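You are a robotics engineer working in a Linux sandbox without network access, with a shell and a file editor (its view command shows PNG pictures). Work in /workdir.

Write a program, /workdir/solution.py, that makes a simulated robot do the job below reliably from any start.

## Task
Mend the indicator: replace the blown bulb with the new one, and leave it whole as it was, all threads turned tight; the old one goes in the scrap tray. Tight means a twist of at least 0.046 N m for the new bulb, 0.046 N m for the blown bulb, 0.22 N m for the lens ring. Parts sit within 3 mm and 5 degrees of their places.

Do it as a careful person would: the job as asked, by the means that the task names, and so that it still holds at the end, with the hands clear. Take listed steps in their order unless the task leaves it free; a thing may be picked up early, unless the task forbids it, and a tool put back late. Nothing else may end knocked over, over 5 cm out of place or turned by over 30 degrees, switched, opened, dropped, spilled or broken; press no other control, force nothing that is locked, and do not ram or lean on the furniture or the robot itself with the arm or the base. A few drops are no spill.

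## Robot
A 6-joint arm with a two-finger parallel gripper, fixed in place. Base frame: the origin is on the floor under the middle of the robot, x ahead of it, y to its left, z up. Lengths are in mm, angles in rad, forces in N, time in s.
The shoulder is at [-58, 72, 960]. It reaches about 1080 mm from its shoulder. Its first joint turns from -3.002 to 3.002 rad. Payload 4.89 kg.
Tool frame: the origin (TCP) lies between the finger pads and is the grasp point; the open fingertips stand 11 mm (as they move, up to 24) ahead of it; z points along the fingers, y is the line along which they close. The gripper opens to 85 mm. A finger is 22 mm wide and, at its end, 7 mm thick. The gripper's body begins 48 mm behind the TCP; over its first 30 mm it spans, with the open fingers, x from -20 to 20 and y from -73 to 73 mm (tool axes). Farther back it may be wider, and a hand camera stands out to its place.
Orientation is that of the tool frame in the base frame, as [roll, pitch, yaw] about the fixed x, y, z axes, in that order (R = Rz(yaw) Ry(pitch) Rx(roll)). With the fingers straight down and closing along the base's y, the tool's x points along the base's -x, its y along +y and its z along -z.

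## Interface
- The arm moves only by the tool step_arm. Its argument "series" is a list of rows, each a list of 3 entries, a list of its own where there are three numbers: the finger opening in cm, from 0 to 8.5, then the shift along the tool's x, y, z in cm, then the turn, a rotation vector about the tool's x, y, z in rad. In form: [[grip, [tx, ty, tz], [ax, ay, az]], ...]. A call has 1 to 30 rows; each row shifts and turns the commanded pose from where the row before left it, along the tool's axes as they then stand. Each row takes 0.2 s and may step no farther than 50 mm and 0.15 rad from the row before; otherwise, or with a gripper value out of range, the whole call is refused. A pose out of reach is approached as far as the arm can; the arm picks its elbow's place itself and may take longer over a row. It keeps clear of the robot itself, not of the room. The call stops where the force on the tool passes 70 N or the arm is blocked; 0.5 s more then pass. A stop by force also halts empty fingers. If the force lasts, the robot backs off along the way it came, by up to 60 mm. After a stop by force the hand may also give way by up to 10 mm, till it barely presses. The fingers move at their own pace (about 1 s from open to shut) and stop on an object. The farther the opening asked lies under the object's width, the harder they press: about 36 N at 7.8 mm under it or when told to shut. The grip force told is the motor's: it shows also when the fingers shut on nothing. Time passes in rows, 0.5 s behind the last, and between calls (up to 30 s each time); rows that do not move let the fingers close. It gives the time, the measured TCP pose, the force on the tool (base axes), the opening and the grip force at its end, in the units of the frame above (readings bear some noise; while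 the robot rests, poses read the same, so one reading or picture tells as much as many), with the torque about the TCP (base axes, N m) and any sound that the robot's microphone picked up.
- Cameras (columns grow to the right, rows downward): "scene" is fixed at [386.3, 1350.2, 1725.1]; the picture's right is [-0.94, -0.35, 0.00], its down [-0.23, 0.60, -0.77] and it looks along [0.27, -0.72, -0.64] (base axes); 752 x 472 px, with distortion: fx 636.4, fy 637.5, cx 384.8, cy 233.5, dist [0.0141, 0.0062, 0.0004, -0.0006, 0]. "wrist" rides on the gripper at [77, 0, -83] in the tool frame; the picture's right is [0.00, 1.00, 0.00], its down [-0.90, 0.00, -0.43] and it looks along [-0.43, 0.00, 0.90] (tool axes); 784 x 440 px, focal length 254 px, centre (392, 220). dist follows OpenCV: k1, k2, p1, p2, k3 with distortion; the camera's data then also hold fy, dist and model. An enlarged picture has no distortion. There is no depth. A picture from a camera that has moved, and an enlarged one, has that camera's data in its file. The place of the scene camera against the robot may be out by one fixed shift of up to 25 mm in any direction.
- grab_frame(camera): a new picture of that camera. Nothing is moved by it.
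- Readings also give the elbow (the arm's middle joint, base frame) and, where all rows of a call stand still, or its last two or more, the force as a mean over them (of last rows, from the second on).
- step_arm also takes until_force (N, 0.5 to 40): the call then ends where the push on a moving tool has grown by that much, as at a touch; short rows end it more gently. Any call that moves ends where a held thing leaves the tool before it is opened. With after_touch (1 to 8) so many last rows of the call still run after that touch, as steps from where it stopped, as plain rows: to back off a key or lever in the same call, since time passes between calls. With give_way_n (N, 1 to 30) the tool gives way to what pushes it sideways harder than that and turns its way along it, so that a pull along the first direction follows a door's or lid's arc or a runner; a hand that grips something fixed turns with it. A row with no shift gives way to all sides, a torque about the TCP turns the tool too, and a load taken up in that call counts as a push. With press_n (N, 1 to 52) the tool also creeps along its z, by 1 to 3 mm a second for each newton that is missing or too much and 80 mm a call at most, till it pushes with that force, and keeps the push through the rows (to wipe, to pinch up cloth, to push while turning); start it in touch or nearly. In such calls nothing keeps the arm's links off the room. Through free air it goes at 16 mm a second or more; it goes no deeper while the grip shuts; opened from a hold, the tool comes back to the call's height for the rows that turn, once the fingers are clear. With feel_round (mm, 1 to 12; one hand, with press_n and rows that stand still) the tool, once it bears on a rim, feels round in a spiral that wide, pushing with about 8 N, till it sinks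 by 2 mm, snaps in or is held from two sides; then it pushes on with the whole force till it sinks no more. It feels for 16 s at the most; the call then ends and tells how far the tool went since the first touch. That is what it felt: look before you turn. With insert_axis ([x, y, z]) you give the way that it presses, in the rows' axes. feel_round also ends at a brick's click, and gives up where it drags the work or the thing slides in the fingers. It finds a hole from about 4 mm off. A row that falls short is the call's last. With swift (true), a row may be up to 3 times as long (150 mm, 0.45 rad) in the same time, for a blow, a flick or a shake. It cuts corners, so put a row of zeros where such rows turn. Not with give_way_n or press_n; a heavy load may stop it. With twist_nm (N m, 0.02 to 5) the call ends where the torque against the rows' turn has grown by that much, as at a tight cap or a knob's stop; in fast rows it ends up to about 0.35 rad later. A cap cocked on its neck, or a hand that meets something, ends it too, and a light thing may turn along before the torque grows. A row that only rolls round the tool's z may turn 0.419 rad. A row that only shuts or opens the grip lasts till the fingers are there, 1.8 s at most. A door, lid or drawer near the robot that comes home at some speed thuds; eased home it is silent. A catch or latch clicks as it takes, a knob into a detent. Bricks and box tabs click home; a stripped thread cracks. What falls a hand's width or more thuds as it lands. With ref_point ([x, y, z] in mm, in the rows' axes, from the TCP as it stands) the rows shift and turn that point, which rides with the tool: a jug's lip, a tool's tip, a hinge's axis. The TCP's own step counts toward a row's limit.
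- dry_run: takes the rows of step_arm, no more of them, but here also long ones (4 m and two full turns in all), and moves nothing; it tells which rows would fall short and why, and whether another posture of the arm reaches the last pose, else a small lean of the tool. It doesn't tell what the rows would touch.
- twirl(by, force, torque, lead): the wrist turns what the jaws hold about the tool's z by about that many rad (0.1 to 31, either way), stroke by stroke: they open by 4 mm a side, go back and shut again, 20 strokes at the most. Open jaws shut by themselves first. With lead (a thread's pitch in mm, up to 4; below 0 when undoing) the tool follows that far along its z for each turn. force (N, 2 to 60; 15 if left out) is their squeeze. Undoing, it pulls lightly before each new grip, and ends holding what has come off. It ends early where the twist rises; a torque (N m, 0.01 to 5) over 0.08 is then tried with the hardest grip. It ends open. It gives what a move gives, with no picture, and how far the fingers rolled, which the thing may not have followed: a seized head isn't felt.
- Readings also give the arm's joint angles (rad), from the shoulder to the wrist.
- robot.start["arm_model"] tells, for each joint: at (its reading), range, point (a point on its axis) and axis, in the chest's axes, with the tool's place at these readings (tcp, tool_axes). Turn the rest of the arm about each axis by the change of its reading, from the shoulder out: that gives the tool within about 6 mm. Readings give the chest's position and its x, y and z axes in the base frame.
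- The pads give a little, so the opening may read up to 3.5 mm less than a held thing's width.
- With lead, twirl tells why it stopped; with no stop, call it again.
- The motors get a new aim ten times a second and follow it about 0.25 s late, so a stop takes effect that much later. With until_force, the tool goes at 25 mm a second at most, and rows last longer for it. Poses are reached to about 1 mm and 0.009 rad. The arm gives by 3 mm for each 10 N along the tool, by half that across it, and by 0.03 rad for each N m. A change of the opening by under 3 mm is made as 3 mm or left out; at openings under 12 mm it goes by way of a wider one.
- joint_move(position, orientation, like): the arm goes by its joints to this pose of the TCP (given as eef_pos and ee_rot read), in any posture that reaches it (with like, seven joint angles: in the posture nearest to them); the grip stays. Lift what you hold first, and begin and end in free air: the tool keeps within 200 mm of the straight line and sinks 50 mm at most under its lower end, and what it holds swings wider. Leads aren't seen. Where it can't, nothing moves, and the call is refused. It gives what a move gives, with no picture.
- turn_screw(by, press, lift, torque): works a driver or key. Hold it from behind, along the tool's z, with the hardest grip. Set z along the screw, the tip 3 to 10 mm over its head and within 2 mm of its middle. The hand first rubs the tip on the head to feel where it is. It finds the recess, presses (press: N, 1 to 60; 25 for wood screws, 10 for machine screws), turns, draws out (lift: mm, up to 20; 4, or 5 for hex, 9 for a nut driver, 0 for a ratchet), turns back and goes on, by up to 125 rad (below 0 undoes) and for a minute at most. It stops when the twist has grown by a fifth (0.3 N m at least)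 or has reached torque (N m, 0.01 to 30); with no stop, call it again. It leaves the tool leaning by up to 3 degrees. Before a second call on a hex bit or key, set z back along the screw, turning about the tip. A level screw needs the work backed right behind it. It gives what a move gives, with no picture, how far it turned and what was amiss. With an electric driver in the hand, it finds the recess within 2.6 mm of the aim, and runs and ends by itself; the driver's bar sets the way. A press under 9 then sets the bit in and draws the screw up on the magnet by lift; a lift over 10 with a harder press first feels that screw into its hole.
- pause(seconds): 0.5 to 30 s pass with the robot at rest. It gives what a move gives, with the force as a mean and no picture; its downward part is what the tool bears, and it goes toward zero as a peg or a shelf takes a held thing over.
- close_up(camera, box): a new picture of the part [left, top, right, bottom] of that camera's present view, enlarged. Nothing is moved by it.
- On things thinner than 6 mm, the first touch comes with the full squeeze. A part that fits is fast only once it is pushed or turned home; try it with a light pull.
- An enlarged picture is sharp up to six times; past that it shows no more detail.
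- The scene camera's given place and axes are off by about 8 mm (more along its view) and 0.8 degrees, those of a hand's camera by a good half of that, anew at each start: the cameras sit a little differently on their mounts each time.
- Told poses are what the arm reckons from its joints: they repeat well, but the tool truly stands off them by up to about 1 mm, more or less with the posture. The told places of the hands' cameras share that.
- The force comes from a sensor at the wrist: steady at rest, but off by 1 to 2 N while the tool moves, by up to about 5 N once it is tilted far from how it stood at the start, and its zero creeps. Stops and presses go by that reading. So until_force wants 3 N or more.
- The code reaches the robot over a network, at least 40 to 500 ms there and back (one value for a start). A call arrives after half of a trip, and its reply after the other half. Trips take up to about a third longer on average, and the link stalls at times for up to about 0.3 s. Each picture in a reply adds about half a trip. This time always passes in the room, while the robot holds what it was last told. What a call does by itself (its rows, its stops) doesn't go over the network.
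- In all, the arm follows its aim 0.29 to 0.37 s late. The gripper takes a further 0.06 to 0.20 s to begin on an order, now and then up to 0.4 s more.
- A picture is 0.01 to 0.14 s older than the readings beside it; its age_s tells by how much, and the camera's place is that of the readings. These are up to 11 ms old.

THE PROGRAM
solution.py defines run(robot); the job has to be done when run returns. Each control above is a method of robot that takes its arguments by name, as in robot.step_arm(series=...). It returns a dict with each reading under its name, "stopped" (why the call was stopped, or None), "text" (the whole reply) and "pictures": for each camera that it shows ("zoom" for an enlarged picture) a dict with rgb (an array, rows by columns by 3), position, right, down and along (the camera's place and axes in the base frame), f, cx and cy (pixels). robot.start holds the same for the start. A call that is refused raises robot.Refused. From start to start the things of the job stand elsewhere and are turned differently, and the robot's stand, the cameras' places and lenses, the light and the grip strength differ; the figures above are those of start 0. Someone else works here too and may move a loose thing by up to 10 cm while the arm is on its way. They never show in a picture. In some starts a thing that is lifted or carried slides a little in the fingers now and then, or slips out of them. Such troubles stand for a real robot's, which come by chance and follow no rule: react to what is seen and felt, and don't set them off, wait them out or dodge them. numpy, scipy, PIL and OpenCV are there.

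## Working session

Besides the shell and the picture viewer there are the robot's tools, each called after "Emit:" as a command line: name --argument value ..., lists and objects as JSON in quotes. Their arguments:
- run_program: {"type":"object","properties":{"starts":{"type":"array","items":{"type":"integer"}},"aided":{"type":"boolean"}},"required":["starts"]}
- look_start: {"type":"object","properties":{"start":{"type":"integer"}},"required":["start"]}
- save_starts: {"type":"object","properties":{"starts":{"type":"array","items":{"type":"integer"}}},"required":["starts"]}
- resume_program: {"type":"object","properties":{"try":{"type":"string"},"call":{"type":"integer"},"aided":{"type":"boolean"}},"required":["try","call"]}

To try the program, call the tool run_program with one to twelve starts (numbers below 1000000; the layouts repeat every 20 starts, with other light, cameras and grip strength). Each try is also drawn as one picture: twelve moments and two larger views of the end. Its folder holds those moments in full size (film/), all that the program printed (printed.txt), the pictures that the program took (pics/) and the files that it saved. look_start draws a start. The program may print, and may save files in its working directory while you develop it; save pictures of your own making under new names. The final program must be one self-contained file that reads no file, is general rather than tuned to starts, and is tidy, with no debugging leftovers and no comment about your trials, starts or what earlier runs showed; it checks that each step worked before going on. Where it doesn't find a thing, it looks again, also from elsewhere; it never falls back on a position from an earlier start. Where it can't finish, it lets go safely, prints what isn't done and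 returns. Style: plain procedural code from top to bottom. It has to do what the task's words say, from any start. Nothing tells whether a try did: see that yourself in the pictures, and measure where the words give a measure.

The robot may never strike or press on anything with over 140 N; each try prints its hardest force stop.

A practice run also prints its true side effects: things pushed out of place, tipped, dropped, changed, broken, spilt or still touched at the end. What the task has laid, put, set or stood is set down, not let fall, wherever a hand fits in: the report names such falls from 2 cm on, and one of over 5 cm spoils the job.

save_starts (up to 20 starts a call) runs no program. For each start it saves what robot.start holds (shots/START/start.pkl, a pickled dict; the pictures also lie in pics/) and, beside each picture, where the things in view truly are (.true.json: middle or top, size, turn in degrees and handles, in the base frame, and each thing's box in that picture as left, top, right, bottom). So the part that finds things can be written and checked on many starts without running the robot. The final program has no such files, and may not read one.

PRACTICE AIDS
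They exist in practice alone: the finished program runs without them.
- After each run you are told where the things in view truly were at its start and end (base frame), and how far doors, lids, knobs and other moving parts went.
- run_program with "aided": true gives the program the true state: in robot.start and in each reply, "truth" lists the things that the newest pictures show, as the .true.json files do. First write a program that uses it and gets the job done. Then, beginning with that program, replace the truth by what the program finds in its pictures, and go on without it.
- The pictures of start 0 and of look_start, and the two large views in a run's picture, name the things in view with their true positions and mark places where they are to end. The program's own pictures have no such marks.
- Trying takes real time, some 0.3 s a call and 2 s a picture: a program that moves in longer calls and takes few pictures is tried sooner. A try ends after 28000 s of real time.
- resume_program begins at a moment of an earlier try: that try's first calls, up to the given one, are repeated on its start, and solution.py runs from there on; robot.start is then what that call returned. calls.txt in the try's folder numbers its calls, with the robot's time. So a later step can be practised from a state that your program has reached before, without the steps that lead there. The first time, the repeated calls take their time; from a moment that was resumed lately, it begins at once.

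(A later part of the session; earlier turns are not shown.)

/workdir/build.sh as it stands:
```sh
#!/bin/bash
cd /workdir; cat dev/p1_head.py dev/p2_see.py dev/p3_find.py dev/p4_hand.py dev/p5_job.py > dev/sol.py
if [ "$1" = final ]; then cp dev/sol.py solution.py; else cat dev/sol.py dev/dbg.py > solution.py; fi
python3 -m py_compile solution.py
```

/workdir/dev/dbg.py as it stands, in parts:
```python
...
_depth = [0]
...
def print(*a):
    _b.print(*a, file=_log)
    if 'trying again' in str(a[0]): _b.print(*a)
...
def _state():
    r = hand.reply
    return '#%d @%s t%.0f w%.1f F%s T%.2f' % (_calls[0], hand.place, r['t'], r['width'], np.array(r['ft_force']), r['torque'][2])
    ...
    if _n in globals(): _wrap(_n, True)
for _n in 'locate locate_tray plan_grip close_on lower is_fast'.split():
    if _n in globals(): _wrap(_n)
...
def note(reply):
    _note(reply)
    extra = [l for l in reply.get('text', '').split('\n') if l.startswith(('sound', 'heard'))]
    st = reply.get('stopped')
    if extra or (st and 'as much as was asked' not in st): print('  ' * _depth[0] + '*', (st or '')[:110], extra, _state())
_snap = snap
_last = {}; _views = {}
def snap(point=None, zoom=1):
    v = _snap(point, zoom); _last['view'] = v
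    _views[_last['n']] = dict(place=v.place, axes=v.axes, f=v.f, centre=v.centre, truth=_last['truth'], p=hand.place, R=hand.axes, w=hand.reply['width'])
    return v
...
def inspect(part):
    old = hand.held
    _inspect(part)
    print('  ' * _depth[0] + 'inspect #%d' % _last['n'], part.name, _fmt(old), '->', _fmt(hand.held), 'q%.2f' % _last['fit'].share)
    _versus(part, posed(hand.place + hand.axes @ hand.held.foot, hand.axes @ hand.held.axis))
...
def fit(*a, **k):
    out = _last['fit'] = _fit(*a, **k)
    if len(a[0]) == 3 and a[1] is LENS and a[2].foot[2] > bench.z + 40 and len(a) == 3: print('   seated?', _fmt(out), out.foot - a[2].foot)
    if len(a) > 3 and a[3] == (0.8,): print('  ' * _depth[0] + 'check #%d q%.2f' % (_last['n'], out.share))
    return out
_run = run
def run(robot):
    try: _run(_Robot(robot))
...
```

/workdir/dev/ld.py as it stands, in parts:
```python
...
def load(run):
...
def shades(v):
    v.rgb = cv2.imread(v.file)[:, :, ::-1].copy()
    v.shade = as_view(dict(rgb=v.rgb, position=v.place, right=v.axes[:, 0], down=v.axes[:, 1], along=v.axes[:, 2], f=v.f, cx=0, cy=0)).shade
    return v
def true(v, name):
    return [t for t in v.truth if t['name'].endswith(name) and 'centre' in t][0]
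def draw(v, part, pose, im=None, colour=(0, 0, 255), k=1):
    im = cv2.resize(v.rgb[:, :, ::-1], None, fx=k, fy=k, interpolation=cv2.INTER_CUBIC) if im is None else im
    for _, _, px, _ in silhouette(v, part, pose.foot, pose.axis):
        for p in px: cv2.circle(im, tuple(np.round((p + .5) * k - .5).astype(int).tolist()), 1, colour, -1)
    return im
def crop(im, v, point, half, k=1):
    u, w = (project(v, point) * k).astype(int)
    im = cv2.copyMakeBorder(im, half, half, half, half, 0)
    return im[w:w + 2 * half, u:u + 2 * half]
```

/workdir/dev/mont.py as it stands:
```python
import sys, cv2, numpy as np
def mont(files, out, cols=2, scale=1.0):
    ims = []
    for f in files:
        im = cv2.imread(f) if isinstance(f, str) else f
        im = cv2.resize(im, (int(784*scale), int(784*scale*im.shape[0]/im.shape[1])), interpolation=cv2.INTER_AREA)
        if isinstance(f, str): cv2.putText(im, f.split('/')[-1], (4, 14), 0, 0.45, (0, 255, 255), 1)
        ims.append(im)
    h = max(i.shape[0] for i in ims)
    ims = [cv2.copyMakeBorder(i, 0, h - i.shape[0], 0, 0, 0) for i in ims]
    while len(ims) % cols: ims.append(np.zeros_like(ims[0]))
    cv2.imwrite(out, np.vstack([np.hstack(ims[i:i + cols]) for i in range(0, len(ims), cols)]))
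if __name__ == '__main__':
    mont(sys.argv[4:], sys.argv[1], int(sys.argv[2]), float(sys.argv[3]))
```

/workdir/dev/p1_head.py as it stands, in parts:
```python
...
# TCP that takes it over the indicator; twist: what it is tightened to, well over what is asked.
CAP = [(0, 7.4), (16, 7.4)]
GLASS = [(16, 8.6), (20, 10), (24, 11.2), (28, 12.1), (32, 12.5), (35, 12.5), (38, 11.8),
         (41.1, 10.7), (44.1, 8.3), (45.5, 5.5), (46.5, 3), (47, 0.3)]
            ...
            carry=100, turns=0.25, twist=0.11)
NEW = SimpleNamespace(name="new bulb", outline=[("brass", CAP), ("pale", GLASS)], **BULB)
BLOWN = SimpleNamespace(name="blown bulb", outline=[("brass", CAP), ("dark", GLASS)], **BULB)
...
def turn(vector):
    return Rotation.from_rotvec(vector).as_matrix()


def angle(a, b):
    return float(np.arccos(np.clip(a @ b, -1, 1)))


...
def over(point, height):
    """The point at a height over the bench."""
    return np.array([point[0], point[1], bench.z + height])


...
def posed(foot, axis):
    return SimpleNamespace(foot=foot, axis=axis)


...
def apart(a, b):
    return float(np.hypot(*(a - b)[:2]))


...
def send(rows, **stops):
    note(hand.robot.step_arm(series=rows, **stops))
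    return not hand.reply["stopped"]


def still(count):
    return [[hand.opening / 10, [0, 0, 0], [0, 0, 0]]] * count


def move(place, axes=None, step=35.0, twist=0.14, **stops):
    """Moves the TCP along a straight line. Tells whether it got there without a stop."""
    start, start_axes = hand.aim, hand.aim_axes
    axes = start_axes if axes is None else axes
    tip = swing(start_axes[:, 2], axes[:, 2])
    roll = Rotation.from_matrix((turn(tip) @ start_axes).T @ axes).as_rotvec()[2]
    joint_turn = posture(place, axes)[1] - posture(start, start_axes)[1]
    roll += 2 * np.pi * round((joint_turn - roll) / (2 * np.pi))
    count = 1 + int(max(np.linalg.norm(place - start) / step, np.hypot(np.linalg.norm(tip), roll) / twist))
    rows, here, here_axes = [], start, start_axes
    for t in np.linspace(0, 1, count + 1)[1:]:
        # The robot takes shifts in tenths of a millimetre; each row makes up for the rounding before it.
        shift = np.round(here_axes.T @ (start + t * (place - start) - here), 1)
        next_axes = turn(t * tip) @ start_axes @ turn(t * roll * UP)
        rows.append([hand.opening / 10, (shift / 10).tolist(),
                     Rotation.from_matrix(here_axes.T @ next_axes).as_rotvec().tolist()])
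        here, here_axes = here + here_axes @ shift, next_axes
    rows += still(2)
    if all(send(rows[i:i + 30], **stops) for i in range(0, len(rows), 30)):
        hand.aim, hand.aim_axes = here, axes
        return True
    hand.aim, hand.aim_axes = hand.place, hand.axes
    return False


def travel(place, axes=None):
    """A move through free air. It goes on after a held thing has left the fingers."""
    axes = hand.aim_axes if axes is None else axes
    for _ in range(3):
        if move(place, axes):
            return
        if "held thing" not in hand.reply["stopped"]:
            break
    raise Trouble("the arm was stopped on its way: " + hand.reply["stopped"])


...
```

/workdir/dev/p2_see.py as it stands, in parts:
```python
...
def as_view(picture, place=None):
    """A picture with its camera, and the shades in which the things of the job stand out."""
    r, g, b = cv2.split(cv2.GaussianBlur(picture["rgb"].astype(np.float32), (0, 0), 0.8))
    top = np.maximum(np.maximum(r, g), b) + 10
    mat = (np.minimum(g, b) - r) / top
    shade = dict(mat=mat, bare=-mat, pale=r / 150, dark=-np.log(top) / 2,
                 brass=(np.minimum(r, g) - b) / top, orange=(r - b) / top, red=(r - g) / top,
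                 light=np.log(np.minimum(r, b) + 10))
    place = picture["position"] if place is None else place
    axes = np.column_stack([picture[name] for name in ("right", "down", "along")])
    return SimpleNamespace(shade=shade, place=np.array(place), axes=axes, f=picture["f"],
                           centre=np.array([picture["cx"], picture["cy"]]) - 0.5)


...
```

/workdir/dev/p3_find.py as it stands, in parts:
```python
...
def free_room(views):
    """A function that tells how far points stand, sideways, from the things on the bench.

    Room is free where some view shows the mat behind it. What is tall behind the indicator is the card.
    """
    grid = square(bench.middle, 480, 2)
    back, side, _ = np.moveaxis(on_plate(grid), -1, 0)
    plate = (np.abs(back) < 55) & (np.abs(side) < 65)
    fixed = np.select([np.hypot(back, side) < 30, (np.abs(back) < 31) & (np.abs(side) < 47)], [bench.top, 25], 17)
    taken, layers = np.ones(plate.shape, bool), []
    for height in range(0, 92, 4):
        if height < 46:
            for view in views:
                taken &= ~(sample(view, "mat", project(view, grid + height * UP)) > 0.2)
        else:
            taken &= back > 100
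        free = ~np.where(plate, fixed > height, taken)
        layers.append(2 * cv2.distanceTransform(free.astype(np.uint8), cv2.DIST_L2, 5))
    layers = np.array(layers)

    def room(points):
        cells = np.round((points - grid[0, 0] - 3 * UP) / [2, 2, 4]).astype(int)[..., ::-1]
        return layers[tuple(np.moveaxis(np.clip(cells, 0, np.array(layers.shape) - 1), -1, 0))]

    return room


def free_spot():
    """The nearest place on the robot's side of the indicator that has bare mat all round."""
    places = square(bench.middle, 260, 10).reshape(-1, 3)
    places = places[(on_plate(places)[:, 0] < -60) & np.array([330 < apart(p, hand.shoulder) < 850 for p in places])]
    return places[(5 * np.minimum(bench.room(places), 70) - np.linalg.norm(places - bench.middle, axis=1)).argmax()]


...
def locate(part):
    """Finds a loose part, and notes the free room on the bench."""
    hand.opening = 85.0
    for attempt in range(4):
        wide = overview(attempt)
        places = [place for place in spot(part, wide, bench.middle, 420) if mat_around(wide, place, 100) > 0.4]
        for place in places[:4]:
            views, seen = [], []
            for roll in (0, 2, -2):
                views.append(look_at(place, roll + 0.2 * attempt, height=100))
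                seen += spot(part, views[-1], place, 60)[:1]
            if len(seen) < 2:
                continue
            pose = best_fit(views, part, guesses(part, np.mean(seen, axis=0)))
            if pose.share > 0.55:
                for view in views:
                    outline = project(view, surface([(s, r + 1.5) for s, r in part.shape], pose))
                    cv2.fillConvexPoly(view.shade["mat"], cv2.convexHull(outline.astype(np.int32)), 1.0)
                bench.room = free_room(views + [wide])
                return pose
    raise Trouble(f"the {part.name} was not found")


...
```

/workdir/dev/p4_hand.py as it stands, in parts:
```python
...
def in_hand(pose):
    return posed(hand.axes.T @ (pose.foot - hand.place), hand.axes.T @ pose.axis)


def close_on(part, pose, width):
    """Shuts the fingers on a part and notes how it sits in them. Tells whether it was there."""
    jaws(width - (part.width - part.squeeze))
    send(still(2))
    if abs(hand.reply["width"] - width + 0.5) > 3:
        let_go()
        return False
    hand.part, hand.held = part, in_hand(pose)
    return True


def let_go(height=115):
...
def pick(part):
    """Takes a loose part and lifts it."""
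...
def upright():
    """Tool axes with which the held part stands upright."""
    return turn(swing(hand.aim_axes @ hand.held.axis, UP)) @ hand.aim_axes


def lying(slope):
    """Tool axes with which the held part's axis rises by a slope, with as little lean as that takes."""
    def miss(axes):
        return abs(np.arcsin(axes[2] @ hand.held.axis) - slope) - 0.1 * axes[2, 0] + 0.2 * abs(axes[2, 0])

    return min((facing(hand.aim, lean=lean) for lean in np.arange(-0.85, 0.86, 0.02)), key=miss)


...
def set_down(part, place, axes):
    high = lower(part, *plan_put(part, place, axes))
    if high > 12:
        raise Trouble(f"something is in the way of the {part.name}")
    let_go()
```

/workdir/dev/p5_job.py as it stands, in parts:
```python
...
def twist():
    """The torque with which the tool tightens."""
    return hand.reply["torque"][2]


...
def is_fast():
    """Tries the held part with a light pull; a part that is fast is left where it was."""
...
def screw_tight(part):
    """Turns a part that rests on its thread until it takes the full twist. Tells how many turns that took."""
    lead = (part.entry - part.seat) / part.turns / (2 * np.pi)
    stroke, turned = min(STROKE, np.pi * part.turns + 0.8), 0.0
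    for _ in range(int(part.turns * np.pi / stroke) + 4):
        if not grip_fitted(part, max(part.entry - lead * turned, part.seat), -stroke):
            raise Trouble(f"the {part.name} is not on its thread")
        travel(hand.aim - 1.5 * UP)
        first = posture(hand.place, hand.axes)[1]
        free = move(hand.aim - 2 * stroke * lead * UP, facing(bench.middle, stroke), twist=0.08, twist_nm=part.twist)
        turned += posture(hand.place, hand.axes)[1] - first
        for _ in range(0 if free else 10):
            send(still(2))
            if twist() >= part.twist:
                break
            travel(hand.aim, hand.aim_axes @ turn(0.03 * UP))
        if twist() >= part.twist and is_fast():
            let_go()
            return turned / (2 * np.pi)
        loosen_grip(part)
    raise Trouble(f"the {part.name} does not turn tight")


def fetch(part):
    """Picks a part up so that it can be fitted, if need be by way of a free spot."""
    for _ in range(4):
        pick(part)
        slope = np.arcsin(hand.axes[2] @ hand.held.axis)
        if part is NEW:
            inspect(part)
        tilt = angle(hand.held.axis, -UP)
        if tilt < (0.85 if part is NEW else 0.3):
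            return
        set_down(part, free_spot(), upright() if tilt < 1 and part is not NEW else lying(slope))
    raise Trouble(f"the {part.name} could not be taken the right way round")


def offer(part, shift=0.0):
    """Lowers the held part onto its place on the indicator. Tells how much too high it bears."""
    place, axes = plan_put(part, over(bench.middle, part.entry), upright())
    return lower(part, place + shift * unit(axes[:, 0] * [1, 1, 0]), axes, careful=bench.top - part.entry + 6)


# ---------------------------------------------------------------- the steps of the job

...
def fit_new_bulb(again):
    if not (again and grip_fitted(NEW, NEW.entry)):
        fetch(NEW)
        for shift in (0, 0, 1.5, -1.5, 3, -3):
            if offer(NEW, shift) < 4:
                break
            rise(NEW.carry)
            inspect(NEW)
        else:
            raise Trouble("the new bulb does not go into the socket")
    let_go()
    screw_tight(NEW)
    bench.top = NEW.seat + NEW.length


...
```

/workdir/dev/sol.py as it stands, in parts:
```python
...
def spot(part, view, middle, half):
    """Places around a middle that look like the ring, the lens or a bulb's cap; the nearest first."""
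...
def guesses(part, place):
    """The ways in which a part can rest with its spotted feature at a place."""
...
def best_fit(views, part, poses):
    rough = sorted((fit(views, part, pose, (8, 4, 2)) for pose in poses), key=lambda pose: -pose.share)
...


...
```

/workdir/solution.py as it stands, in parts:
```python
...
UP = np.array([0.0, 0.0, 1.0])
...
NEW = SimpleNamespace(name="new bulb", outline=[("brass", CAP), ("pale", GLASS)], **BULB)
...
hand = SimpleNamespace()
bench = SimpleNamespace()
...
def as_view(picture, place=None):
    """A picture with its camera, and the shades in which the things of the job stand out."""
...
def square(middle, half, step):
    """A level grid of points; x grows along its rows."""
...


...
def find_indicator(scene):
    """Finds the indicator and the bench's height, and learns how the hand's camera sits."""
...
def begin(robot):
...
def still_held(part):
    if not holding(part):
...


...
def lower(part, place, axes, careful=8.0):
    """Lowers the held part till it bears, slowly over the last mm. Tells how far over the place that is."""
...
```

```bash
cd /workdir; sed -n '/> fit_new_bulb/,/> fit_lens/p' runs/019_start12/log.txt | grep -vE "check|close_on" | cut -c1-150 | head -32; echo; sed -n '/> fit_new_bulb/,$p' runs/019_start6/log.txt | grep -vE "check|truth lens|plan_grip lens" | cut -c1-150 | head -48
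```

```text
> fit_new_bulb
  locate new bulb -> P([597.5 413.6 763.3] [-0.817 -0.471 -0.334] q0.95) #91 @[591.8 412.8 849.5] t259 w84.8 F[0.1 0.  0.9] T0.00
     truth new bulb err [-0.   0.9 -0.3] tilt 109.5 vs 108
  plan_grip new bulb -> ([570.1 397.8 765.7], z[ 0.  0. -1.]x[0.99 0.13 0.  ], 25) #91 @[591.8 412.8 849.5] t259 w84.8 F[0.1 0.  0.9] T0.00
  inspect #101 new bulb P([ 30.5 -11.8   2.1] [-0.872  0.359  0.333]) -> P([ 30.4 -10.3   1.7] [-0.883  0.324  0.34 ]) q0.99
     truth new bulb err [1.1 1.3 0.1] tilt 110.0 vs 109
  lower new bulb [522.8 422.4 765.6] -> -0.31 #104 @[522.1 422.4 765.3] t294 w26.1 F[0.4 0.4 1.4] T0.00
  locate new bulb -> P([492.2 393.5 746.8] [0.653 0.739 0.167] q0.98) #117 @[496.5 398.8 849.8] t323 w85.1 F[0.4 0.5 0.4] T-0.01
     truth new bulb err [-0.   1.2 -0.4] tilt 80.4 vs 81
  plan_grip new bulb -> ([519.5 424.4 767.1], z[-0.43 -0.48 -0.76]x[-0.51 -0.57  0.64], 25) #117 @[496.5 398.8 849.8] t323 w85.1 F[0.4 0.5 0.4] T-0.01
  inspect #127 new bulb P([18.1 -0.5 42.1] [-0.647  0.004 -0.763]) -> P([16.6 -0.2 43.8] [-0.594  0.002 -0.805]) q0.97
     truth new bulb err [ 0.7  0.5 -0.5] tilt 36.4 vs 41
  lower new bulb [638.1 347.5 813.3] -> 15.61 #130 @[637.6 347.1 828.9] t354 w24.4 F[0.3 1.1 1.5] T0.00
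  inspect #133 new bulb P([16.6 -0.2 43.8] [-0.594  0.002 -0.805]) -> P([16.4 -0.4 43.8] [-0.591  0.003 -0.807]) q0.95
     truth new bulb err [ 0.5  0.6 -0.4] tilt 36.2 vs 41
  lower new bulb [638.2 347.6 813.2] -> 14.58 #136 @[638.8 347.7 827.8] t367 w24.4 F[0.5 0.7 1.2] T0.03
  inspect #139 new bulb P([16.4 -0.4 43.8] [-0.591  0.003 -0.807]) -> P([16.5 -0.3 43.9] [-0.593  0.003 -0.805]) q0.97
     truth new bulb err [ 0.2  1.2 -0.3] tilt 36.5 vs 41
  lower new bulb [636.6 347.1 813.3] -> 16.22 #142 @[636.3 347.5 829.5] t380 w24.4 F[0.5 1.  1.6] T-0.02
  inspect #145 new bulb P([16.5 -0.3 43.9] [-0.593  0.003 -0.805]) -> P([16.2 -0.3 43.7] [-0.59   0.003 -0.807]) q0.96
     truth new bulb err [ 0.9  1.  -0.4] tilt 36.2 vs 40
  lower new bulb [639.5 348.  813. ] -> 13.85 #148 @[639.8 347.9 826.9] t394 w24.4 F[0.1 1.1 0.6] T0.02
  inspect #151 new bulb P([16.2 -0.3 43.7] [-0.59   0.003 -0.807]) -> P([16.1 -0.3 43.9] [-0.589  0.003 -0.808]) q0.97
     truth new bulb err [ 1.1  1.  -0. ] tilt 36.2 vs 40
  lower new bulb [635.  346.7 813.1] -> 17.47 #154 @[634.6 346.9 830.6] t406 w24.4 F[0.4 0.4 1.4] T0.05
  inspect #157 new bulb P([16.1 -0.3 43.9] [-0.589  0.003 -0.808]) -> P([16.2 -0.4 43.9] [-0.589  0.002 -0.808]) q0.97
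     truth new bulb err [ 0.5  1.3 -0.5] tilt 35.8 vs 40
  lower new bulb [640.9 348.4 813.3] -> 5.74 #160 @[640.  348.2 819. ] t421 w24.4 F[-0.5  0.5  0.7] T0.02
  inspect #163 new bulb P([16.2 -0.4 43.9] [-0.589  0.002 -0.808]) -> P([16.6 -0.2 43.6] [-0.601 -0.002 -0.799]) q0.98
     truth new bulb err [ 0.6  0.6 -0.1] tilt 37.1 vs 41
  !! fit_new_bulb the new bulb does not go into the socket #163 @[478.1 395.4 840.4] t425 w24.4 F[1.1 0.  0.4] T0.00
the new bulb does not go into the socket; trying again

> fit_new_bulb
  locate new bulb -> P([851.3 637.2 746.5] [-0.683  0.709  0.174] q0.99) #91 @[816.6 621.5 850.3] t217 w85.0 F[-0.7  1.4  0. ] T-0.07
     truth new bulb err [-0.2  0.3 -0.5] tilt 80.0 vs 81
  plan_grip new bulb -> ([832.8 651.5 765.4], z[ 0.35  0.33 -0.88]x[-0.63 -0.61 -0.48], 48) #91 @[816.6 621.5 850.3] t217 w85.0 F[-0.7  1.4  0. ] T-0.
  close_on new bulb -> True #97 @[834.4 651.3 766.1] t230 w47.9 F[-0.5  2.   0.8] T-0.11
  inspect #101 new bulb P([  7.3 -21.8  18.4] [-0.084  0.984 -0.158]) -> P([  5.4 -21.9  20. ] [-0.038  0.98  -0.196]) q0.97
     truth new bulb err [-0.   1.  -0.4] tilt 78.8 vs 82
  lower new bulb [648.4 555.2 766.9] -> -1.66 #104 @[649.2 555.9 765.2] t244 w47.9 F[-0.2  0.3  1. ] T0.02
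  locate new bulb -> P([656.  534.2 747.1] [-0.462  0.874  0.15 ] q0.98) #117 @[652.4 541.3 849.7] t267 w85.3 F[ 0.  -0.1 -0.3] T0.01
     truth new bulb err [-0.5  0.1 -0.5] tilt 81.4 vs 82
  plan_grip new bulb -> ([636.7 570.8 766.9], z[ 0.3  -0.57 -0.76]x[ 0.36 -0.68  0.64], 25) #117 @[652.4 541.3 849.7] t267 w85.3 F[ 0.  -0.1 -0.3] T0.
  close_on new bulb -> True #123 @[637.1 571.1 766.9] t278 w24.8 F[-1.1 -0.7 -0.4] T0.14
  inspect #127 new bulb P([18.9  0.3 41.8] [-0.66   0.004 -0.751]) -> P([18.  -0.2 43.6] [-0.612  0.005 -0.791]) q0.96
     truth new bulb err [ 0.1  0.3 -0.1] tilt 38.0 vs 42
  lower new bulb [738.2 445.6 813.5] -> 15.08 #130 @[738.4 445.2 828.6] t292 w24.8 F[0.1 2.2 1.2] T-0.12
  inspect #133 new bulb P([18.  -0.2 43.6] [-0.612  0.005 -0.791]) -> P([17.8 -0.4 43.6] [-0.606  0.006 -0.796]) q0.96
     truth new bulb err [ 0.4  0.5 -0.1] tilt 37.0 vs 41
  lower new bulb [738.4 445.8 813.5] -> 15.42 #136 @[738.2 445.7 828.9] t303 w24.8 F[-0.1  2.   1.3] T-0.14
  inspect #139 new bulb P([17.8 -0.4 43.6] [-0.606  0.006 -0.796]) -> P([17.7 -0.4 43.6] [-0.614  0.006 -0.789]) q0.96
     truth new bulb err [ 0.8 -0.4 -0.1] tilt 37.9 vs 41
  lower new bulb [736.5 445.2 813.3] -> 16.00 #142 @[736.6 445.4 829.3] t313 w24.8 F[0.  2.1 1.4] T-0.17
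  inspect #145 new bulb P([17.7 -0.4 43.6] [-0.614  0.006 -0.789]) -> P([17.7 -0.3 43.6] [-0.611  0.006 -0.792]) q0.96
     truth new bulb err [ 0.3  0.2 -0.7] tilt 37.9 vs 42
  lower new bulb [739.4 446.1 813.4] -> 0.44 #148 @[738.6 445.7 813.8] t326 w24.8 F[-0.6  2.2  0.8] T-0.17
  > screw_tight new bulb
    close_on new bulb -> True #156 @[750.  449.7 813.6] t342 w24.8 F[-0.9  0.  -0.1] T0.03
    * stopped in row 21: the torque grew by the amount asked; the commanded pose is now the measured one [] #158 @[749.9 450.1 812.6] t348 w24.8 F[0.1
    is_fast -> True #163 @[749.9 450.1 812.5] t354 w24.8 F[-0.7  0.1  0.2] T0.10
  screw_tight -> 0.25 #165 @[749.9 450.  855.4] t357 w35.3 F[-0.1  0.4  0. ] T0.00
fit_new_bulb -> None #165 @[749.9 450.  855.4] t357 w35.3 F[-0.1  0.4  0. ] T0.00
> fit_lens
  locate lens -> P([669.6 320.  739.9] [0.003 0.    1.   ] q1.00) #174 @[668.5 321.9 862. ] t374 w85.3 F[-0.9  0.2  0.3] T0.03
  close_on lens -> True #180 @[669.5 319.7 774. ] t388 w42.5 F[-1.1 -0.2  4. ] T0.04
  lower lens [749.7 449.5 815.8] -> 0.11 #186 @[750.  449.5 815.9] t404 w42.5 F[-1.   0.1  0.9] T0.02
   seated? P([750.2 449.1 780.9] [0.013 0.015 1.   ] q0.91) [ 0.2 -0.6 -0.8]
fit_lens -> None #195 @[750.3 449.9 902. ] t421 w85.3 F[-0.8  0.3 -0.2] T0.02
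> fit_ring
  locate lens ring -> P([619.2 449.2 740. ] [ 0.004 -0.001  1.   ] q1.00) #204 @[619.8 449.4 856.1] t440 w85.3 F[-1.1  0.2  0.6] T0.02
  close_on lens ring -> True #210 @[619.4 449.  761.1] t453 w59.0 F[-0.8  0.3 -0.1] T0.03
  lower lens ring [750.1 449.5 803.8] -> 0.38 #216 @[749.6 449.9 804.2] t470 w59.0 F[-1.8  0.7  0.7] T0.04
  > screw_tight lens ring
    close_on lens ring -> True #222 @[750.4 449.6 804.5] t486 w59.0 F[0.  4.  1.8] T0.03
    close_on lens ring -> True #232 @[750.6 449.7 803. ] t518 w59.8 F[0.8 4.5 0. ] T0.00
    close_on lens ring -> True #242 @[750.7 449.5 801.6] t549 w59.0 F[0.2 3.5 2.4] T-0.01
    * stopped in row 8: the torque grew by the amount asked; the commanded pose is now the measured one [] #245 @[750.  450.1 800.4] t560 w59.0 F[0.  
    is_fast -> True #250 @[749.9 450.1 800.1] t566 w59.0 F[-0.4 -0.3  0.3] T-0.18
  screw_tight -> 2.01 #252 @[749.6 449.6 855.3] t569 w69.1 F[-0.7 -0.3  0.1] T0.01
fit_ring -> None #252 @[749.6 449.6 855.3] t569 w69.1 F[-0.7 -0.3  0.1] T0.01
```

```bash
cd /workdir; python3 - <<'E'
s=open('dev/p4_hand.py').read()
s=s.replace('''    hand.part, hand.held = part, in_hand(pose)
''','''    hand.part, hand.held = part, in_hand(pose)
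    middle = part.waist if width == part.width else part.length / 2
    hand.held.foot[1] = -middle * hand.held.axis[1]
''')
open('dev/p4_hand.py','w').write(s)
s=open('dev/p3_find.py').read()
s=s.replace('''        cells = np.round((points - grid[0, 0] - 3 * UP) / [2, 2, 4])''','''        receding = 0.4 * np.maximum(points[..., 2:] - bench.z - 90, 0) * bench.axes[:, 0]
        cells = np.round((points - receding - grid[0, 0] - 3 * UP) / [2, 2, 4])''')
s=s.replace('''    Room is free where some view shows the mat behind it. What is tall behind the indicator is the card.
''','''    Room is free where some view shows the mat behind it. Behind the indicator, all else counts as
    the card, which is tall and leans back.
''')
s=s.replace('''def free_spot():
    """The nearest place on the robot's side of the indicator that has bare mat all round."""
    places = square(bench.middle, 260, 10)''','''def free_spot(radius=70):
    """The nearest place on the robot's side of the indicator that has bare mat all round."""
    places = square(bench.middle, 300, 10)''').replace('bench.room(places), 70)','bench.room(places), radius)')
open('dev/p3_find.py','w').write(s)
s=open('dev/p5_job.py').read()
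s=s.replace("set_down(part, free_spot(), upright() if tilt < 1","set_down(part, free_spot(120), upright() if tilt < 1")
open('dev/p5_job.py','w').write(s)
s=open('dev/dbg.py').read()
s=s.replace("p=hand.place, R=hand.axes,","p=hand.place, R=hand.axes, held=hand.part and (hand.held.foot, hand.held.axis),")
open('dev/dbg.py','w').write(s)
E
./build.sh; cat >> solution.py <<'E'
def _run(robot):
    begin(robot)
    find_indicator(as_view(robot.start["pictures"]["scene"]))
    for i in range(3):
        pick(NEW); held = hand.held
        slope = np.arcsin(hand.axes[2] @ hand.held.axis)
        inspect(NEW); hand.held = held
        snap(hand.place + hand.axes @ (held.foot + 23 * held.axis), 3.5)
        set_down(NEW, free_spot(120), lying(0.157))
E
```

```text
(no output)
```

Emit:
run_program --starts '[9,12,7]' --aided true

```text
start 9: the program ran to its end; ended at 211 s after 95 calls; force stops 0; side effects: none; picture: runs/020_start9/film.png
truly, at the start (base frame, mm): indicator lens middle [600.0, 350.0, 802.0], turned -90.0 degrees; new bulb middle [501.0, 419.0, 755.0], turned -114.0 degrees; lens ring middle [600.0, 350.0, 787.0], turned -90.0 degrees; scrap tray top [620.0, 110.0, 744.0], turned -90.0 degrees; spare holder middle [501.0, 454.0, 754.0], turned -90.0 degrees
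truly, at the end (base frame, mm): indicator lens middle [600.0, 350.0, 802.0], turned -90.0 degrees; new bulb middle [533.0, 594.0, 751.0], turned -88.0 degrees; lens ring middle [600.0, 350.0, 787.0], turned -90.0 degrees; scrap tray top [620.0, 110.0, 744.0], turned -90.0 degrees; spare holder middle [501.0, 454.0, 754.0], turned -90.0 degrees; leaflet middle [869.0, 389.0, 873.0], turned -84.0 degrees

start 12: the program ran to its end; ended at 221 s after 92 calls; force stops 0; side effects: none; picture: runs/020_start12/film.png
truly, at the start (base frame, mm): indicator lens middle [650.0, 350.0, 802.0], turned -90.0 degrees; new bulb middle [579.0, 402.0, 756.0], turned -153.0 degrees; lens ring middle [650.0, 350.0, 787.0], turned -90.0 degrees; scrap tray top [670.0, 110.0, 744.0], turned -90.0 degrees
truly, at the end (base frame, mm): indicator lens middle [650.0, 350.0, 802.0], turned -90.0 degrees; new bulb middle [473.0, 454.0, 751.0], turned 168.0 degrees; lens ring middle [650.0, 350.0, 787.0], turned -90.0 degrees; spare holder middle [660.0, 540.0, 754.0], turned -90.0 degrees; leaflet middle [893.0, 464.0, 873.0], turned -107.0 degrees; scrap tray middle [670.0, 110.0, 757.0], turned -90.0 degrees

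start 7: the program ran to its end; ended at 178 s after 93 calls; force stops 0; side effects: none; picture: runs/020_start7/film.png
truly, at the start (base frame, mm): indicator lens middle [650.0, 500.0, 802.0], turned -90.0 degrees; new bulb middle [557.0, 482.0, 751.0], turned -66.0 degrees; lens ring middle [650.0, 500.0, 787.0], turned -90.0 degrees; scrap tray top [670.0, 260.0, 744.0], turned -90.0 degrees; scrap tray middle [670.0, 260.0, 757.0], turned -90.0 degrees
truly, at the end (base frame, mm): new bulb middle [463.0, 505.0, 751.0], turned -93.0 degrees; scrap tray top [670.0, 260.0, 744.0], turned -90.0 degrees; spare holder middle [660.0, 690.0, 754.0], turned -90.0 degrees; scrap tray middle [670.0, 260.0, 757.0], turned -90.0 degrees
```

```bash
cd /workdir; cat runs/020*/log.txt | grep -A1 -E "inspect|TROUBLE" | grep -v '^--' | cut -c1-150; cat > dev/t11.py <<'E'
from ld import *
ims = []
for run in ('020_start9', '020_start12', '020_start7'):
    V = load(run); K = [n for n in sorted(V) if V[n].held]
    for n in (K[1], K[3]):
        v = shades(V[n]); p0 = posed(v.p + v.R @ v.held[0], v.R @ v.held[1])
        im = (255 * (cv2.resize(v.rgb[:, :, ::-1], None, fx=2, fy=2, interpolation=cv2.INTER_CUBIC) / 255.) ** .7).astype(np.uint8)
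        im = draw(v, NEW, fit([v], NEW, p0), draw(v, NEW, p0, im, (0, 255, 0), 2), k=2)
        ims.append(crop(im, v, p0.foot + 23 * p0.axis, 330, 2))
mont(ims, 'pics/a.png', 3, 0.66)
E
python3 dev/t11.py
```

```text
inspect #36 new bulb P([ 29.2 -12.3   3.1] [-0.872  0.367  0.324]) -> P([29.  -8.9  2.6] [-0.893  0.282  0.351]) q0.99
   truth new bulb err [ 1.8  1.9 -0.7] tilt 110.5 vs 110
inspect #61 new bulb P([17.8  0.  42.2] [-0.646 -0.001 -0.763]) -> P([16.3  0.3 43.7] [-0.584 -0.008 -0.812]) q0.96
   truth new bulb err [ 0.9  1.7 -0.5] tilt 35.6 vs 40
inspect #86 new bulb P([18.5 -0.  42.1] [-0.643  0.    -0.766]) -> P([17.   0.3 44. ] [-0.585 -0.011 -0.811]) q0.97
   truth new bulb err [0.7 1.6 0.1] tilt 35.6 vs 40
inspect #34 new bulb P([ 31.  -12.7  18.5] [-0.914  0.378 -0.147]) -> P([ 32.  -10.1  20.7] [-0.932  0.303 -0.199]) q0.98
   truth new bulb err [ 0.9  0.3 -0.5] tilt 78.9 vs 81
inspect #61 new bulb P([17.6  8.4 41.1] [-0.633 -0.25  -0.733]) -> P([15.9  7.7 42.7] [-0.585 -0.246 -0.772]) q0.99
   truth new bulb err [0.7 0.8 0.2] tilt 39.6 vs 42
inspect #87 new bulb P([18.5 -0.  41.6] [-0.653  0.001 -0.757]) -> P([17.  -0.3 43.5] [-0.602  0.001 -0.798]) q0.98
   truth new bulb err [ 0.7  0.6 -0.6] tilt 37.0 vs 41
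inspect #36 new bulb P([32.1  4.3  3.6] [-0.938 -0.129  0.322]) -> P([31.   4.5  4.5] [-0.938 -0.141  0.316]) q0.99
   truth new bulb err [ 1.3  0.6 -0.5] tilt 108.4 vs 108
inspect #63 new bulb P([33.5  0.  18.3] [-0.987 -0.001 -0.159]) -> P([32.4  0.7 21.3] [-0.97  -0.012 -0.242]) q0.98
   truth new bulb err [ 1.2  0.2 -0.7] tilt 76.0 vs 81
inspect #89 new bulb P([32.8 -0.  18.4] [-0.986  0.001 -0.165]) -> P([32.   0.4 21.8] [-0.967 -0.004 -0.256]) q0.98
   truth new bulb err [ 1.2  0.5 -1.4] tilt 75.4 vs 81
```

View /workdir/pics/a.png

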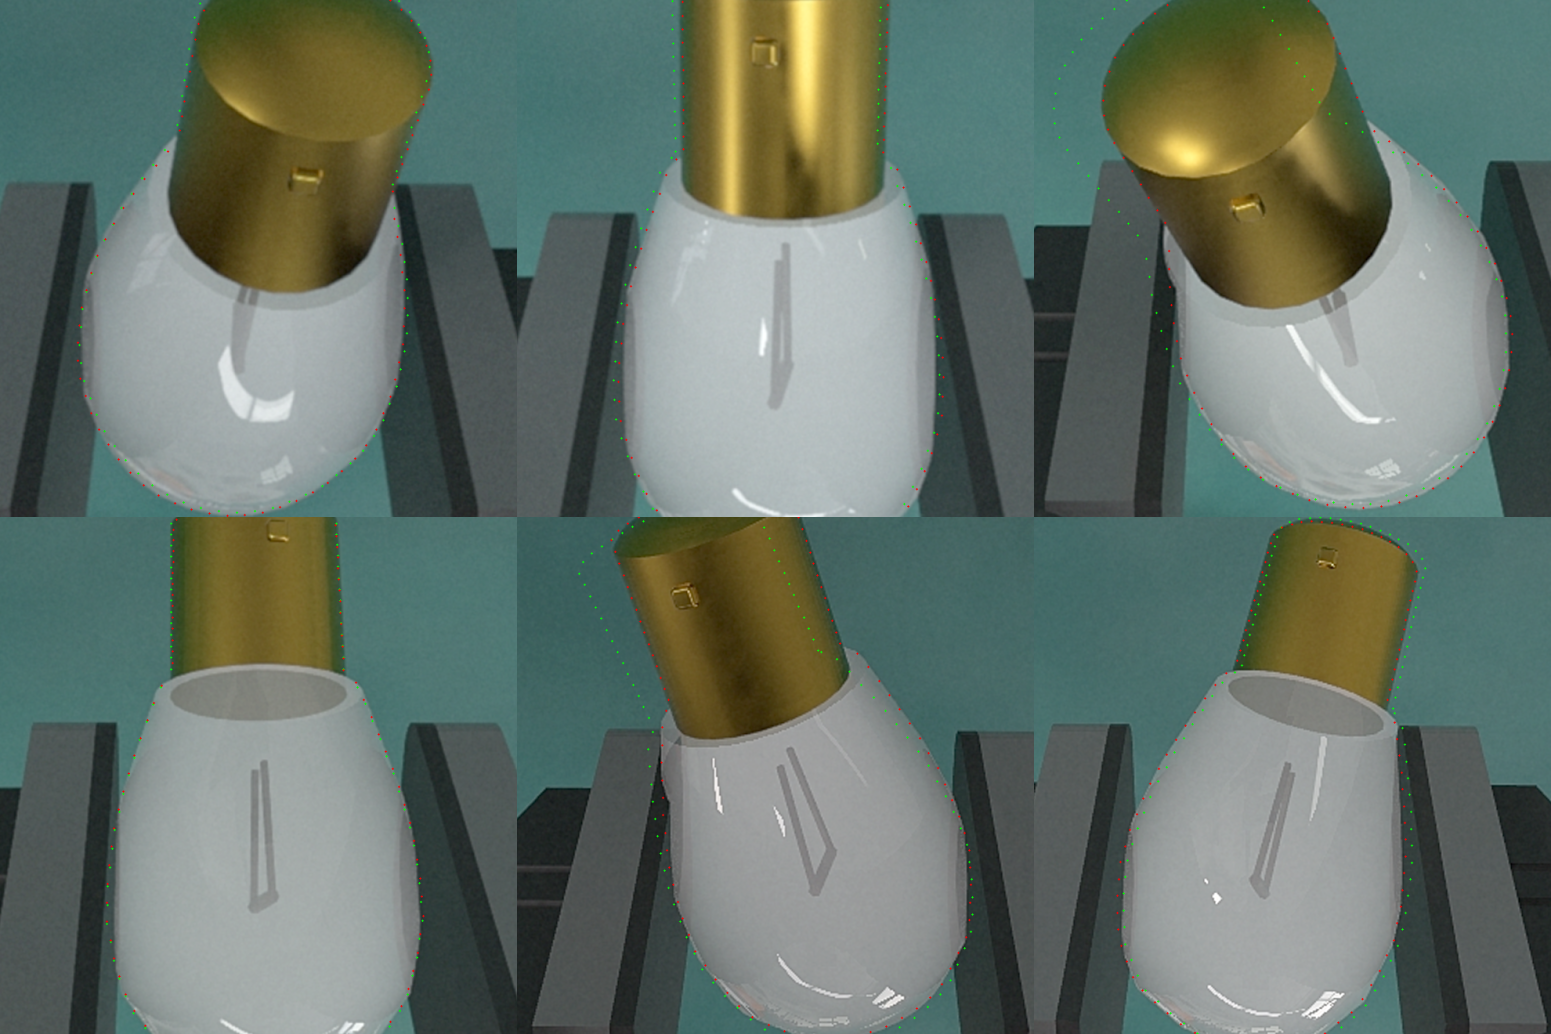

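```bash
cd /workdir; sed -i 's|brass=(np.minimum(r, g) - b) / top, orange|brass=(np.minimum(r, g) - b) / top, yellow=(g - b) / top, orange|' dev/p2_see.py; ./build.sh; cat > dev/t12.py <<'E'
from ld import *
S = []
for run in ('020_start9', '020_start12', '020_start7'):
    V = load(run); K = sorted(V)
    for i, n in enumerate(K):
        if V[n].held and not V[K[i - 1]].held:
            S.append(([shades(V[k]) for k in K[i - 4:i - 1]], shades(V[n]), shades(V[K[i + 1]]), V[K[i - 1]]))
def test(cap, glass=GLASS, show=False):
    NEW.outline = [cap, ('pale', glass)]; out = []
    for mat, v2, v3, hov in S:
        t = true(mat[0], 'new bulb')
        p0 = posed(v2.p + v2.R @ v2.held[0], v2.R @ v2.held[1])
        row = []
        for v in (v2, v3):
            p = fit([v], NEW, p0); a = v.R.T @ p.axis; a0 = v.held[1]
            row += [*(v.R.T @ (p.foot - p0.foot))[[0, 2]], *(v.R.T @ (p.foot + 33.5 * p.axis - p0.foot - 33.5 * p0.axis))[[0, 2]], np.degrees(np.arctan2(-a[0], -a[2]) - np.arctan2(-a0[0], -a0[2])), p.share]
        out.append(row)
        if show: print(np.array(row), v2.held[1])
    print(cap, '\n  mean', np.mean(out, 0), '\n  std ', np.std(out, 0))
if __name__ == '__main__':
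    test(('brass', CAP))
    test(('yellow', CAP))
    test(('yellow', [(0, 7.6), (16, 7.6)]), show=True)
    test(('yellow', [(-1, 3), (0, 7.6), (16, 7.6)]))
E
python3 dev/t12.py
```

```text
('brass', [(0, 7.4), (16, 7.4)]) 
  mean [-0.93  1.78 -0.12  0.36 -3.17  0.98 -0.67  1.25  0.03  0.2  -2.52  0.98] 
  std  [0.8  1.08 0.56 0.21 2.03 0.01 0.83 0.79 0.43 0.18 1.72 0.01]
('yellow', [(0, 7.4), (16, 7.4)]) 
  mean [-0.71  1.5  -0.1   0.33 -2.62  0.98 -0.45  0.82  0.08  0.14 -1.78  0.98] 
  std  [0.78 0.75 0.53 0.21 1.52 0.01 0.85 0.65 0.42 0.17 1.57 0.01]
[-1.85  2.88 -2.13  1.77 -1.97  0.99 -1.35  1.94 -1.52  1.17 -1.36  0.99] [-0.94 -0.13  0.32]
[-1.52  4.62 -0.52  0.3  -7.59  0.97 -1.17  3.41 -0.52  0.33 -5.38  0.95] [-0.99 -0.   -0.16]
[-1.35  4.9  -0.26  0.38 -7.95  0.97 -0.67  3.3   0.02  0.13 -5.54  0.95] [-0.99  0.   -0.17]
[-1.    1.48 -1.95  1.47 -0.62  0.99 -0.74  1.1  -1.66  1.2  -0.41  0.98] [-0.87  0.37  0.32]
[-1.6   1.59  0.7  -0.19 -4.97  0.96 -1.55  1.48  0.7  -0.26 -4.87  0.95] [-0.65 -0.   -0.76]
[-1.74  2.05  0.44  0.37 -4.71  0.97 -1.7   2.05  0.44  0.4  -4.62  0.95] [-0.64  0.   -0.77]
[ 0.37  4.2   0.32  0.49 -6.58  0.97  0.73  3.39  0.46  0.37 -5.28  0.96] [-0.91  0.38 -0.15]
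[-1.81  1.76  0.01  0.26 -4.17  0.99 -1.85  1.77  0.32 -0.01 -4.95  0.99] [-0.63 -0.25 -0.73]
[-1.69  2.03  0.21  0.5  -4.17  0.98 -1.67  1.94  0.41  0.28 -4.55  0.96] [-0.65  0.   -0.76]
('yellow', [(0, 7.6), (16, 7.6)]) 
  mean [-1.35  2.83 -0.35  0.59 -4.75  0.98 -1.11  2.26 -0.15  0.4  -4.11  0.96] 
  std  [0.66 1.3  0.97 0.58 2.29 0.01 0.76 0.82 0.84 0.46 1.76 0.02]
('yellow', [(-1, 3), (0, 7.6), (16, 7.6)]) 
  mean [-1.5   3.19 -0.4   0.62 -5.35  0.98 -1.22  2.55 -0.18  0.41 -4.61  0.97] 
  std  [0.54 1.77 0.96 0.58 3.01 0.01 0.62 1.22 0.83 0.46 2.22 0.01]
```

```bash
cd /workdir; cat > dev/t13.py <<'E'
from t12 import *
test(('yellow', [(0, 7.15), (16, 7.15)]), show=True)
test(('yellow', [(-0.3, 7.15), (16, 7.15)]))
test(('yellow', [(0.3, 7.15), (16, 7.15)]))
test(('yellow', [(0.3, 7.25), (16, 7.25)]), show=True)
for cap in (('brass', CAP), ('yellow', [(0, 7.15), (16, 7.15)])):
    NEW.outline = [cap, ('pale', GLASS)]
    for mat, v2, v3, hov in S[:5]:
        t = true(mat[0], 'new bulb')
        p = best_fit(mat, NEW, guesses(NEW, spot(NEW, mat[0], np.array(t['centre']), 60)[0]))
        print(p.foot, p.axis, '%.2f' % p.share, np.degrees(angle(p.axis, UP)).round(1), t['tilt'])
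E
python3 dev/t13.py
```

```text
[-0.04 -0.96  0.17 -0.5   0.87  0.99  0.24 -1.33  0.48 -0.79  1.01  0.99] [-0.94 -0.13  0.32]
[ 0.11 -1.12 -0.02 -0.22  1.55  0.99  0.4  -2.59  0.12 -0.39  3.78  0.98] [-0.99 -0.   -0.16]
[ 0.36 -0.91  0.24 -0.14  1.34  0.97  0.79 -2.58  0.5  -0.44  3.69  0.97] [-0.99  0.   -0.17]
[ 0.84 -1.87  0.22 -0.61  1.72  0.99  1.05 -2.09  0.43 -0.81  1.76  0.99] [-0.87  0.37  0.32]
[-0.46  0.66  0.3   0.04 -1.68  0.97 -0.28  0.42  0.17  0.04 -1.01  0.97] [-0.65 -0.   -0.76]
[-0.57  1.1   0.09  0.56 -1.46  0.99 -0.56  1.1   0.04  0.6  -1.34  0.98] [-0.64  0.   -0.77]
[ 2.25 -1.77  0.91 -0.14  3.25  0.99  2.55 -2.46  1.13 -0.37  4.07  0.98] [-0.91  0.38 -0.15]
[-0.4   0.53 -0.31  0.44 -0.23  0.99 -0.51  0.63 -0.15  0.28 -0.89  0.99] [-0.63 -0.25 -0.73]
[-0.04  0.59 -0.5   0.99  1.03  0.99 -0.33  0.82 -0.12  0.65 -0.46  0.99] [-0.65  0.   -0.76]
('yellow', [(0, 7.15), (16, 7.15)]) 
  mean [ 0.23 -0.42  0.12  0.05  0.71  0.99  0.37 -0.9   0.29 -0.14  1.18  0.98] 
  std  [0.83 1.07 0.37 0.49 1.49 0.01 0.94 1.52 0.38 0.52 2.1  0.01]
('yellow', [(-0.3, 7.15), (16, 7.15)]) 
  mean [-0.26 -0.2   0.05  0.1   0.11  0.99 -0.1  -0.7   0.29 -0.13  0.46  0.98] 
  std  [1.02 1.41 0.3  0.35 2.62 0.   1.18 1.91 0.25 0.37 3.49 0.01]
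('yellow', [(0.3, 7.15), (16, 7.15)]) 
  mean [ 0.66 -0.6   0.18 -0.    1.23  0.98  0.93 -1.18  0.27 -0.11  2.15  0.97] 
  std  [0.69 0.72 0.44 0.56 0.86 0.01 0.71 1.03 0.58 0.7  0.93 0.03]
[-0.13 -0.25 -0.06 -0.23  0.06  0.99  0.14 -0.61  0.24 -0.52  0.21  0.99] [-0.94 -0.13  0.32]
[-0.03  0.23  0.05 -0.25 -0.83  0.98  0.22 -1.03  0.12 -0.33  1.22  0.95] [-0.99 -0.   -0.16]
[ 0.27  0.34  0.37 -0.24 -1.01  0.99  0.65 -1.24  0.52 -0.41  1.42  0.99] [-0.99  0.   -0.17]
[ 0.66 -1.07 -0.09 -0.28  0.86  0.99  0.87 -1.35  0.14 -0.5   0.96  0.99] [-0.87  0.37  0.32]
[-0.19  0.49  0.35  0.05 -1.19  0.97  0.19  0.08  0.11  0.15  0.18  0.97] [-0.65 -0.   -0.76]
[-0.32  0.95  0.14  0.57 -1.02  0.99 -0.07  0.73 -0.01  0.68 -0.15  0.98] [-0.64  0.   -0.77]
[ 1.99 -0.31  0.89 -0.08  0.73  0.99  2.41 -1.25  1.18 -0.4   1.86  0.98] [-0.91  0.38 -0.15]
[-0.09  0.31 -0.1   0.32  0.02  0.99  0.08  0.12 -0.12  0.28  0.44  0.99] [-0.63 -0.25 -0.73]
[ 0.15  0.45 -0.16  0.72  0.7   0.99  0.28  0.31 -0.16  0.7   1.01  0.98] [-0.65  0.   -0.76]
('yellow', [(0.3, 7.25), (16, 7.25)]) 
  mean [ 0.26  0.13  0.15  0.06 -0.19  0.99  0.53 -0.47  0.22 -0.04  0.79  0.98] 
  std  [0.67 0.55 0.32 0.36 0.79 0.01 0.72 0.75 0.39 0.47 0.63 0.01]
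[508.91 439.15 760.19] [-0.36 -0.9  -0.22] 0.95 103.0 102
[515.6  581.71 747.26] [0.84 0.52 0.16] 0.99 80.7 81
[517.01 579.96 747.2 ] [0.75 0.64 0.17] 0.98 80.5 81
[597.37 413.71 763.3 ] [-0.82 -0.47 -0.33] 0.94 109.2 108
[507.23 470.22 746.52] [0.12 0.98 0.17] 0.98 80.3 81
[509.03 439.09 760.28] [-0.36 -0.9  -0.23] 0.95 103.2 102
[515.49 581.8  747.38] [0.84 0.52 0.16] 0.99 80.9 81
[516.86 580.03 747.57] [0.75 0.64 0.15] 0.99 81.1 81
[597.22 414.07 763.22] [-0.81 -0.48 -0.32] 0.99 108.9 108
[507.18 470.18 746.59] [0.13 0.98 0.17] 0.99 80.4 81
```

```bash
cd /workdir; python3 - <<'E'
s=open('dev/p1_head.py').read()
s=s.replace("CAP = [(0, 7.4), (16, 7.4)]","CAP = [(0.3, 7.25), (16, 7.25)]").replace('[("brass", CAP)','[("yellow", CAP)')
s=s.replace('''    if all(send(rows[i:i + 30], **stops) for i in range(0, len(rows), 30)):
        hand.aim, hand.aim_axes = here, axes
        return True
    hand.aim, hand.aim_axes = hand.place, hand.axes
    return False
''','''    arrived = all(send(rows[i:i + 30], **stops) for i in range(0, len(rows), 30))
    hand.aim, hand.aim_axes = here, axes
    if not arrived:
        take_stock()
    elif place[2] > bench.z + 95:
        take_stock(1.0 if np.linalg.norm(hand.place - here) > 1.2 else 0.3)
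    return arrived
''')
s=s.replace('''def move(place''','''def take_stock(weight=1.0):
    """Draws the reckoning of the commanded pose towards the measured pose."""
    hand.aim = hand.aim + weight * (hand.place - hand.aim)
    hand.aim_axes = turn(weight * Rotation.from_matrix(hand.axes @ hand.aim_axes.T).as_rotvec()) @ hand.aim_axes


def move(place''')
s=s.replace('''        hand.aim, hand.aim_axes = hand.place, hand.axes
        send(still(1))''','''        take_stock()
        send(still(1))''')
open('dev/p1_head.py','w').write(s)
s=open('dev/p3_find.py').read()
s=s.replace('''            if pose.share > 0.55:
''','''            if pose.share > 0.55:
                if angle(pose.axis, UP) < 0.03:
                    pose = posed(pose.foot + part.waist * (pose.axis - UP), UP)
''')
open('dev/p3_find.py','w').write(s)
s=open('dev/p5_job.py').read()
a=s.index('def offer('); b=s.index('# ---------------------------------------------------------------- the steps')
s=s[:a]+'''def offer(part):
    """Lowers the held part onto its place on the indicator. Tells how much too high it bears."""
    place, axes = plan_put(part, over(bench.middle, part.entry), upright())
    if lower(part, place, axes, careful=bench.top - part.entry + 6) > 2.5:
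        send(still(3), press_n=7, feel_round=3, insert_axis=(-hand.axes[2]).tolist())
        take_stock()
        still_held(part)
    return hand.place[2] - place[2]


'''+s[b:]
s=s.replace('''        for shift in (0, 0, 1.5, -1.5, 3, -3):
            if offer(NEW, shift) < 4:''','''        for _ in range(3):
            if offer(NEW) < 4:''')
s=s.replace('''        for _ in range(0 if free else 10):
            send(still(2))
            if twist() >= part.twist:
                break
            travel(hand.aim, hand.aim_axes @ turn(0.03 * UP))
        if twist() >= part.twist and is_fast():
            let_go()
            return turned / (2 * np.pi)
''','''        if not free and is_fast():
            for _ in range(10):
                travel(hand.aim, hand.aim_axes @ turn(0.03 * UP))
                if twist() >= part.twist:
                    let_go()
                    return turned / (2 * np.pi)
''')
open('dev/p5_job.py','w').write(s)
s=open('dev/dbg.py').read()
s=s.replace("close_on lower is_fast'","close_on lower is_fast offer'")
s=s.replace("    st = reply.get('stopped')\n","    st = reply.get('stopped')\n    if 'touch' in reply.get('text', '') or 'feel' in reply.get('text', '') or 'felt' in reply.get('text', ''): print('   TEXT', [l for l in reply['text'].split('\\n') if not l.startswith(('chest', 'elbow', 'joint', 'ee_rot', 'width', 'gripper', 'torque', 'ft_', 't:'))])\n")
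s=s.replace("_run = run\n","""_let_go = let_go
def let_go(*a):
    print('  ' * _depth[0] + 'let_go', _state()); _let_go(*a)
_run = run
""")
open('dev/dbg.py','w').write(s)
E
./build.sh; cat >> solution.py <<'E'
_pp = plan_put
def plan_put(part, place, axes):
    p, a = _pp(part, place, axes)
    if apart(place, bench.middle) < 1: p = p + np.array([2.0, -1.5, 0])
    return p, a
E
```

```text
(no output)
```

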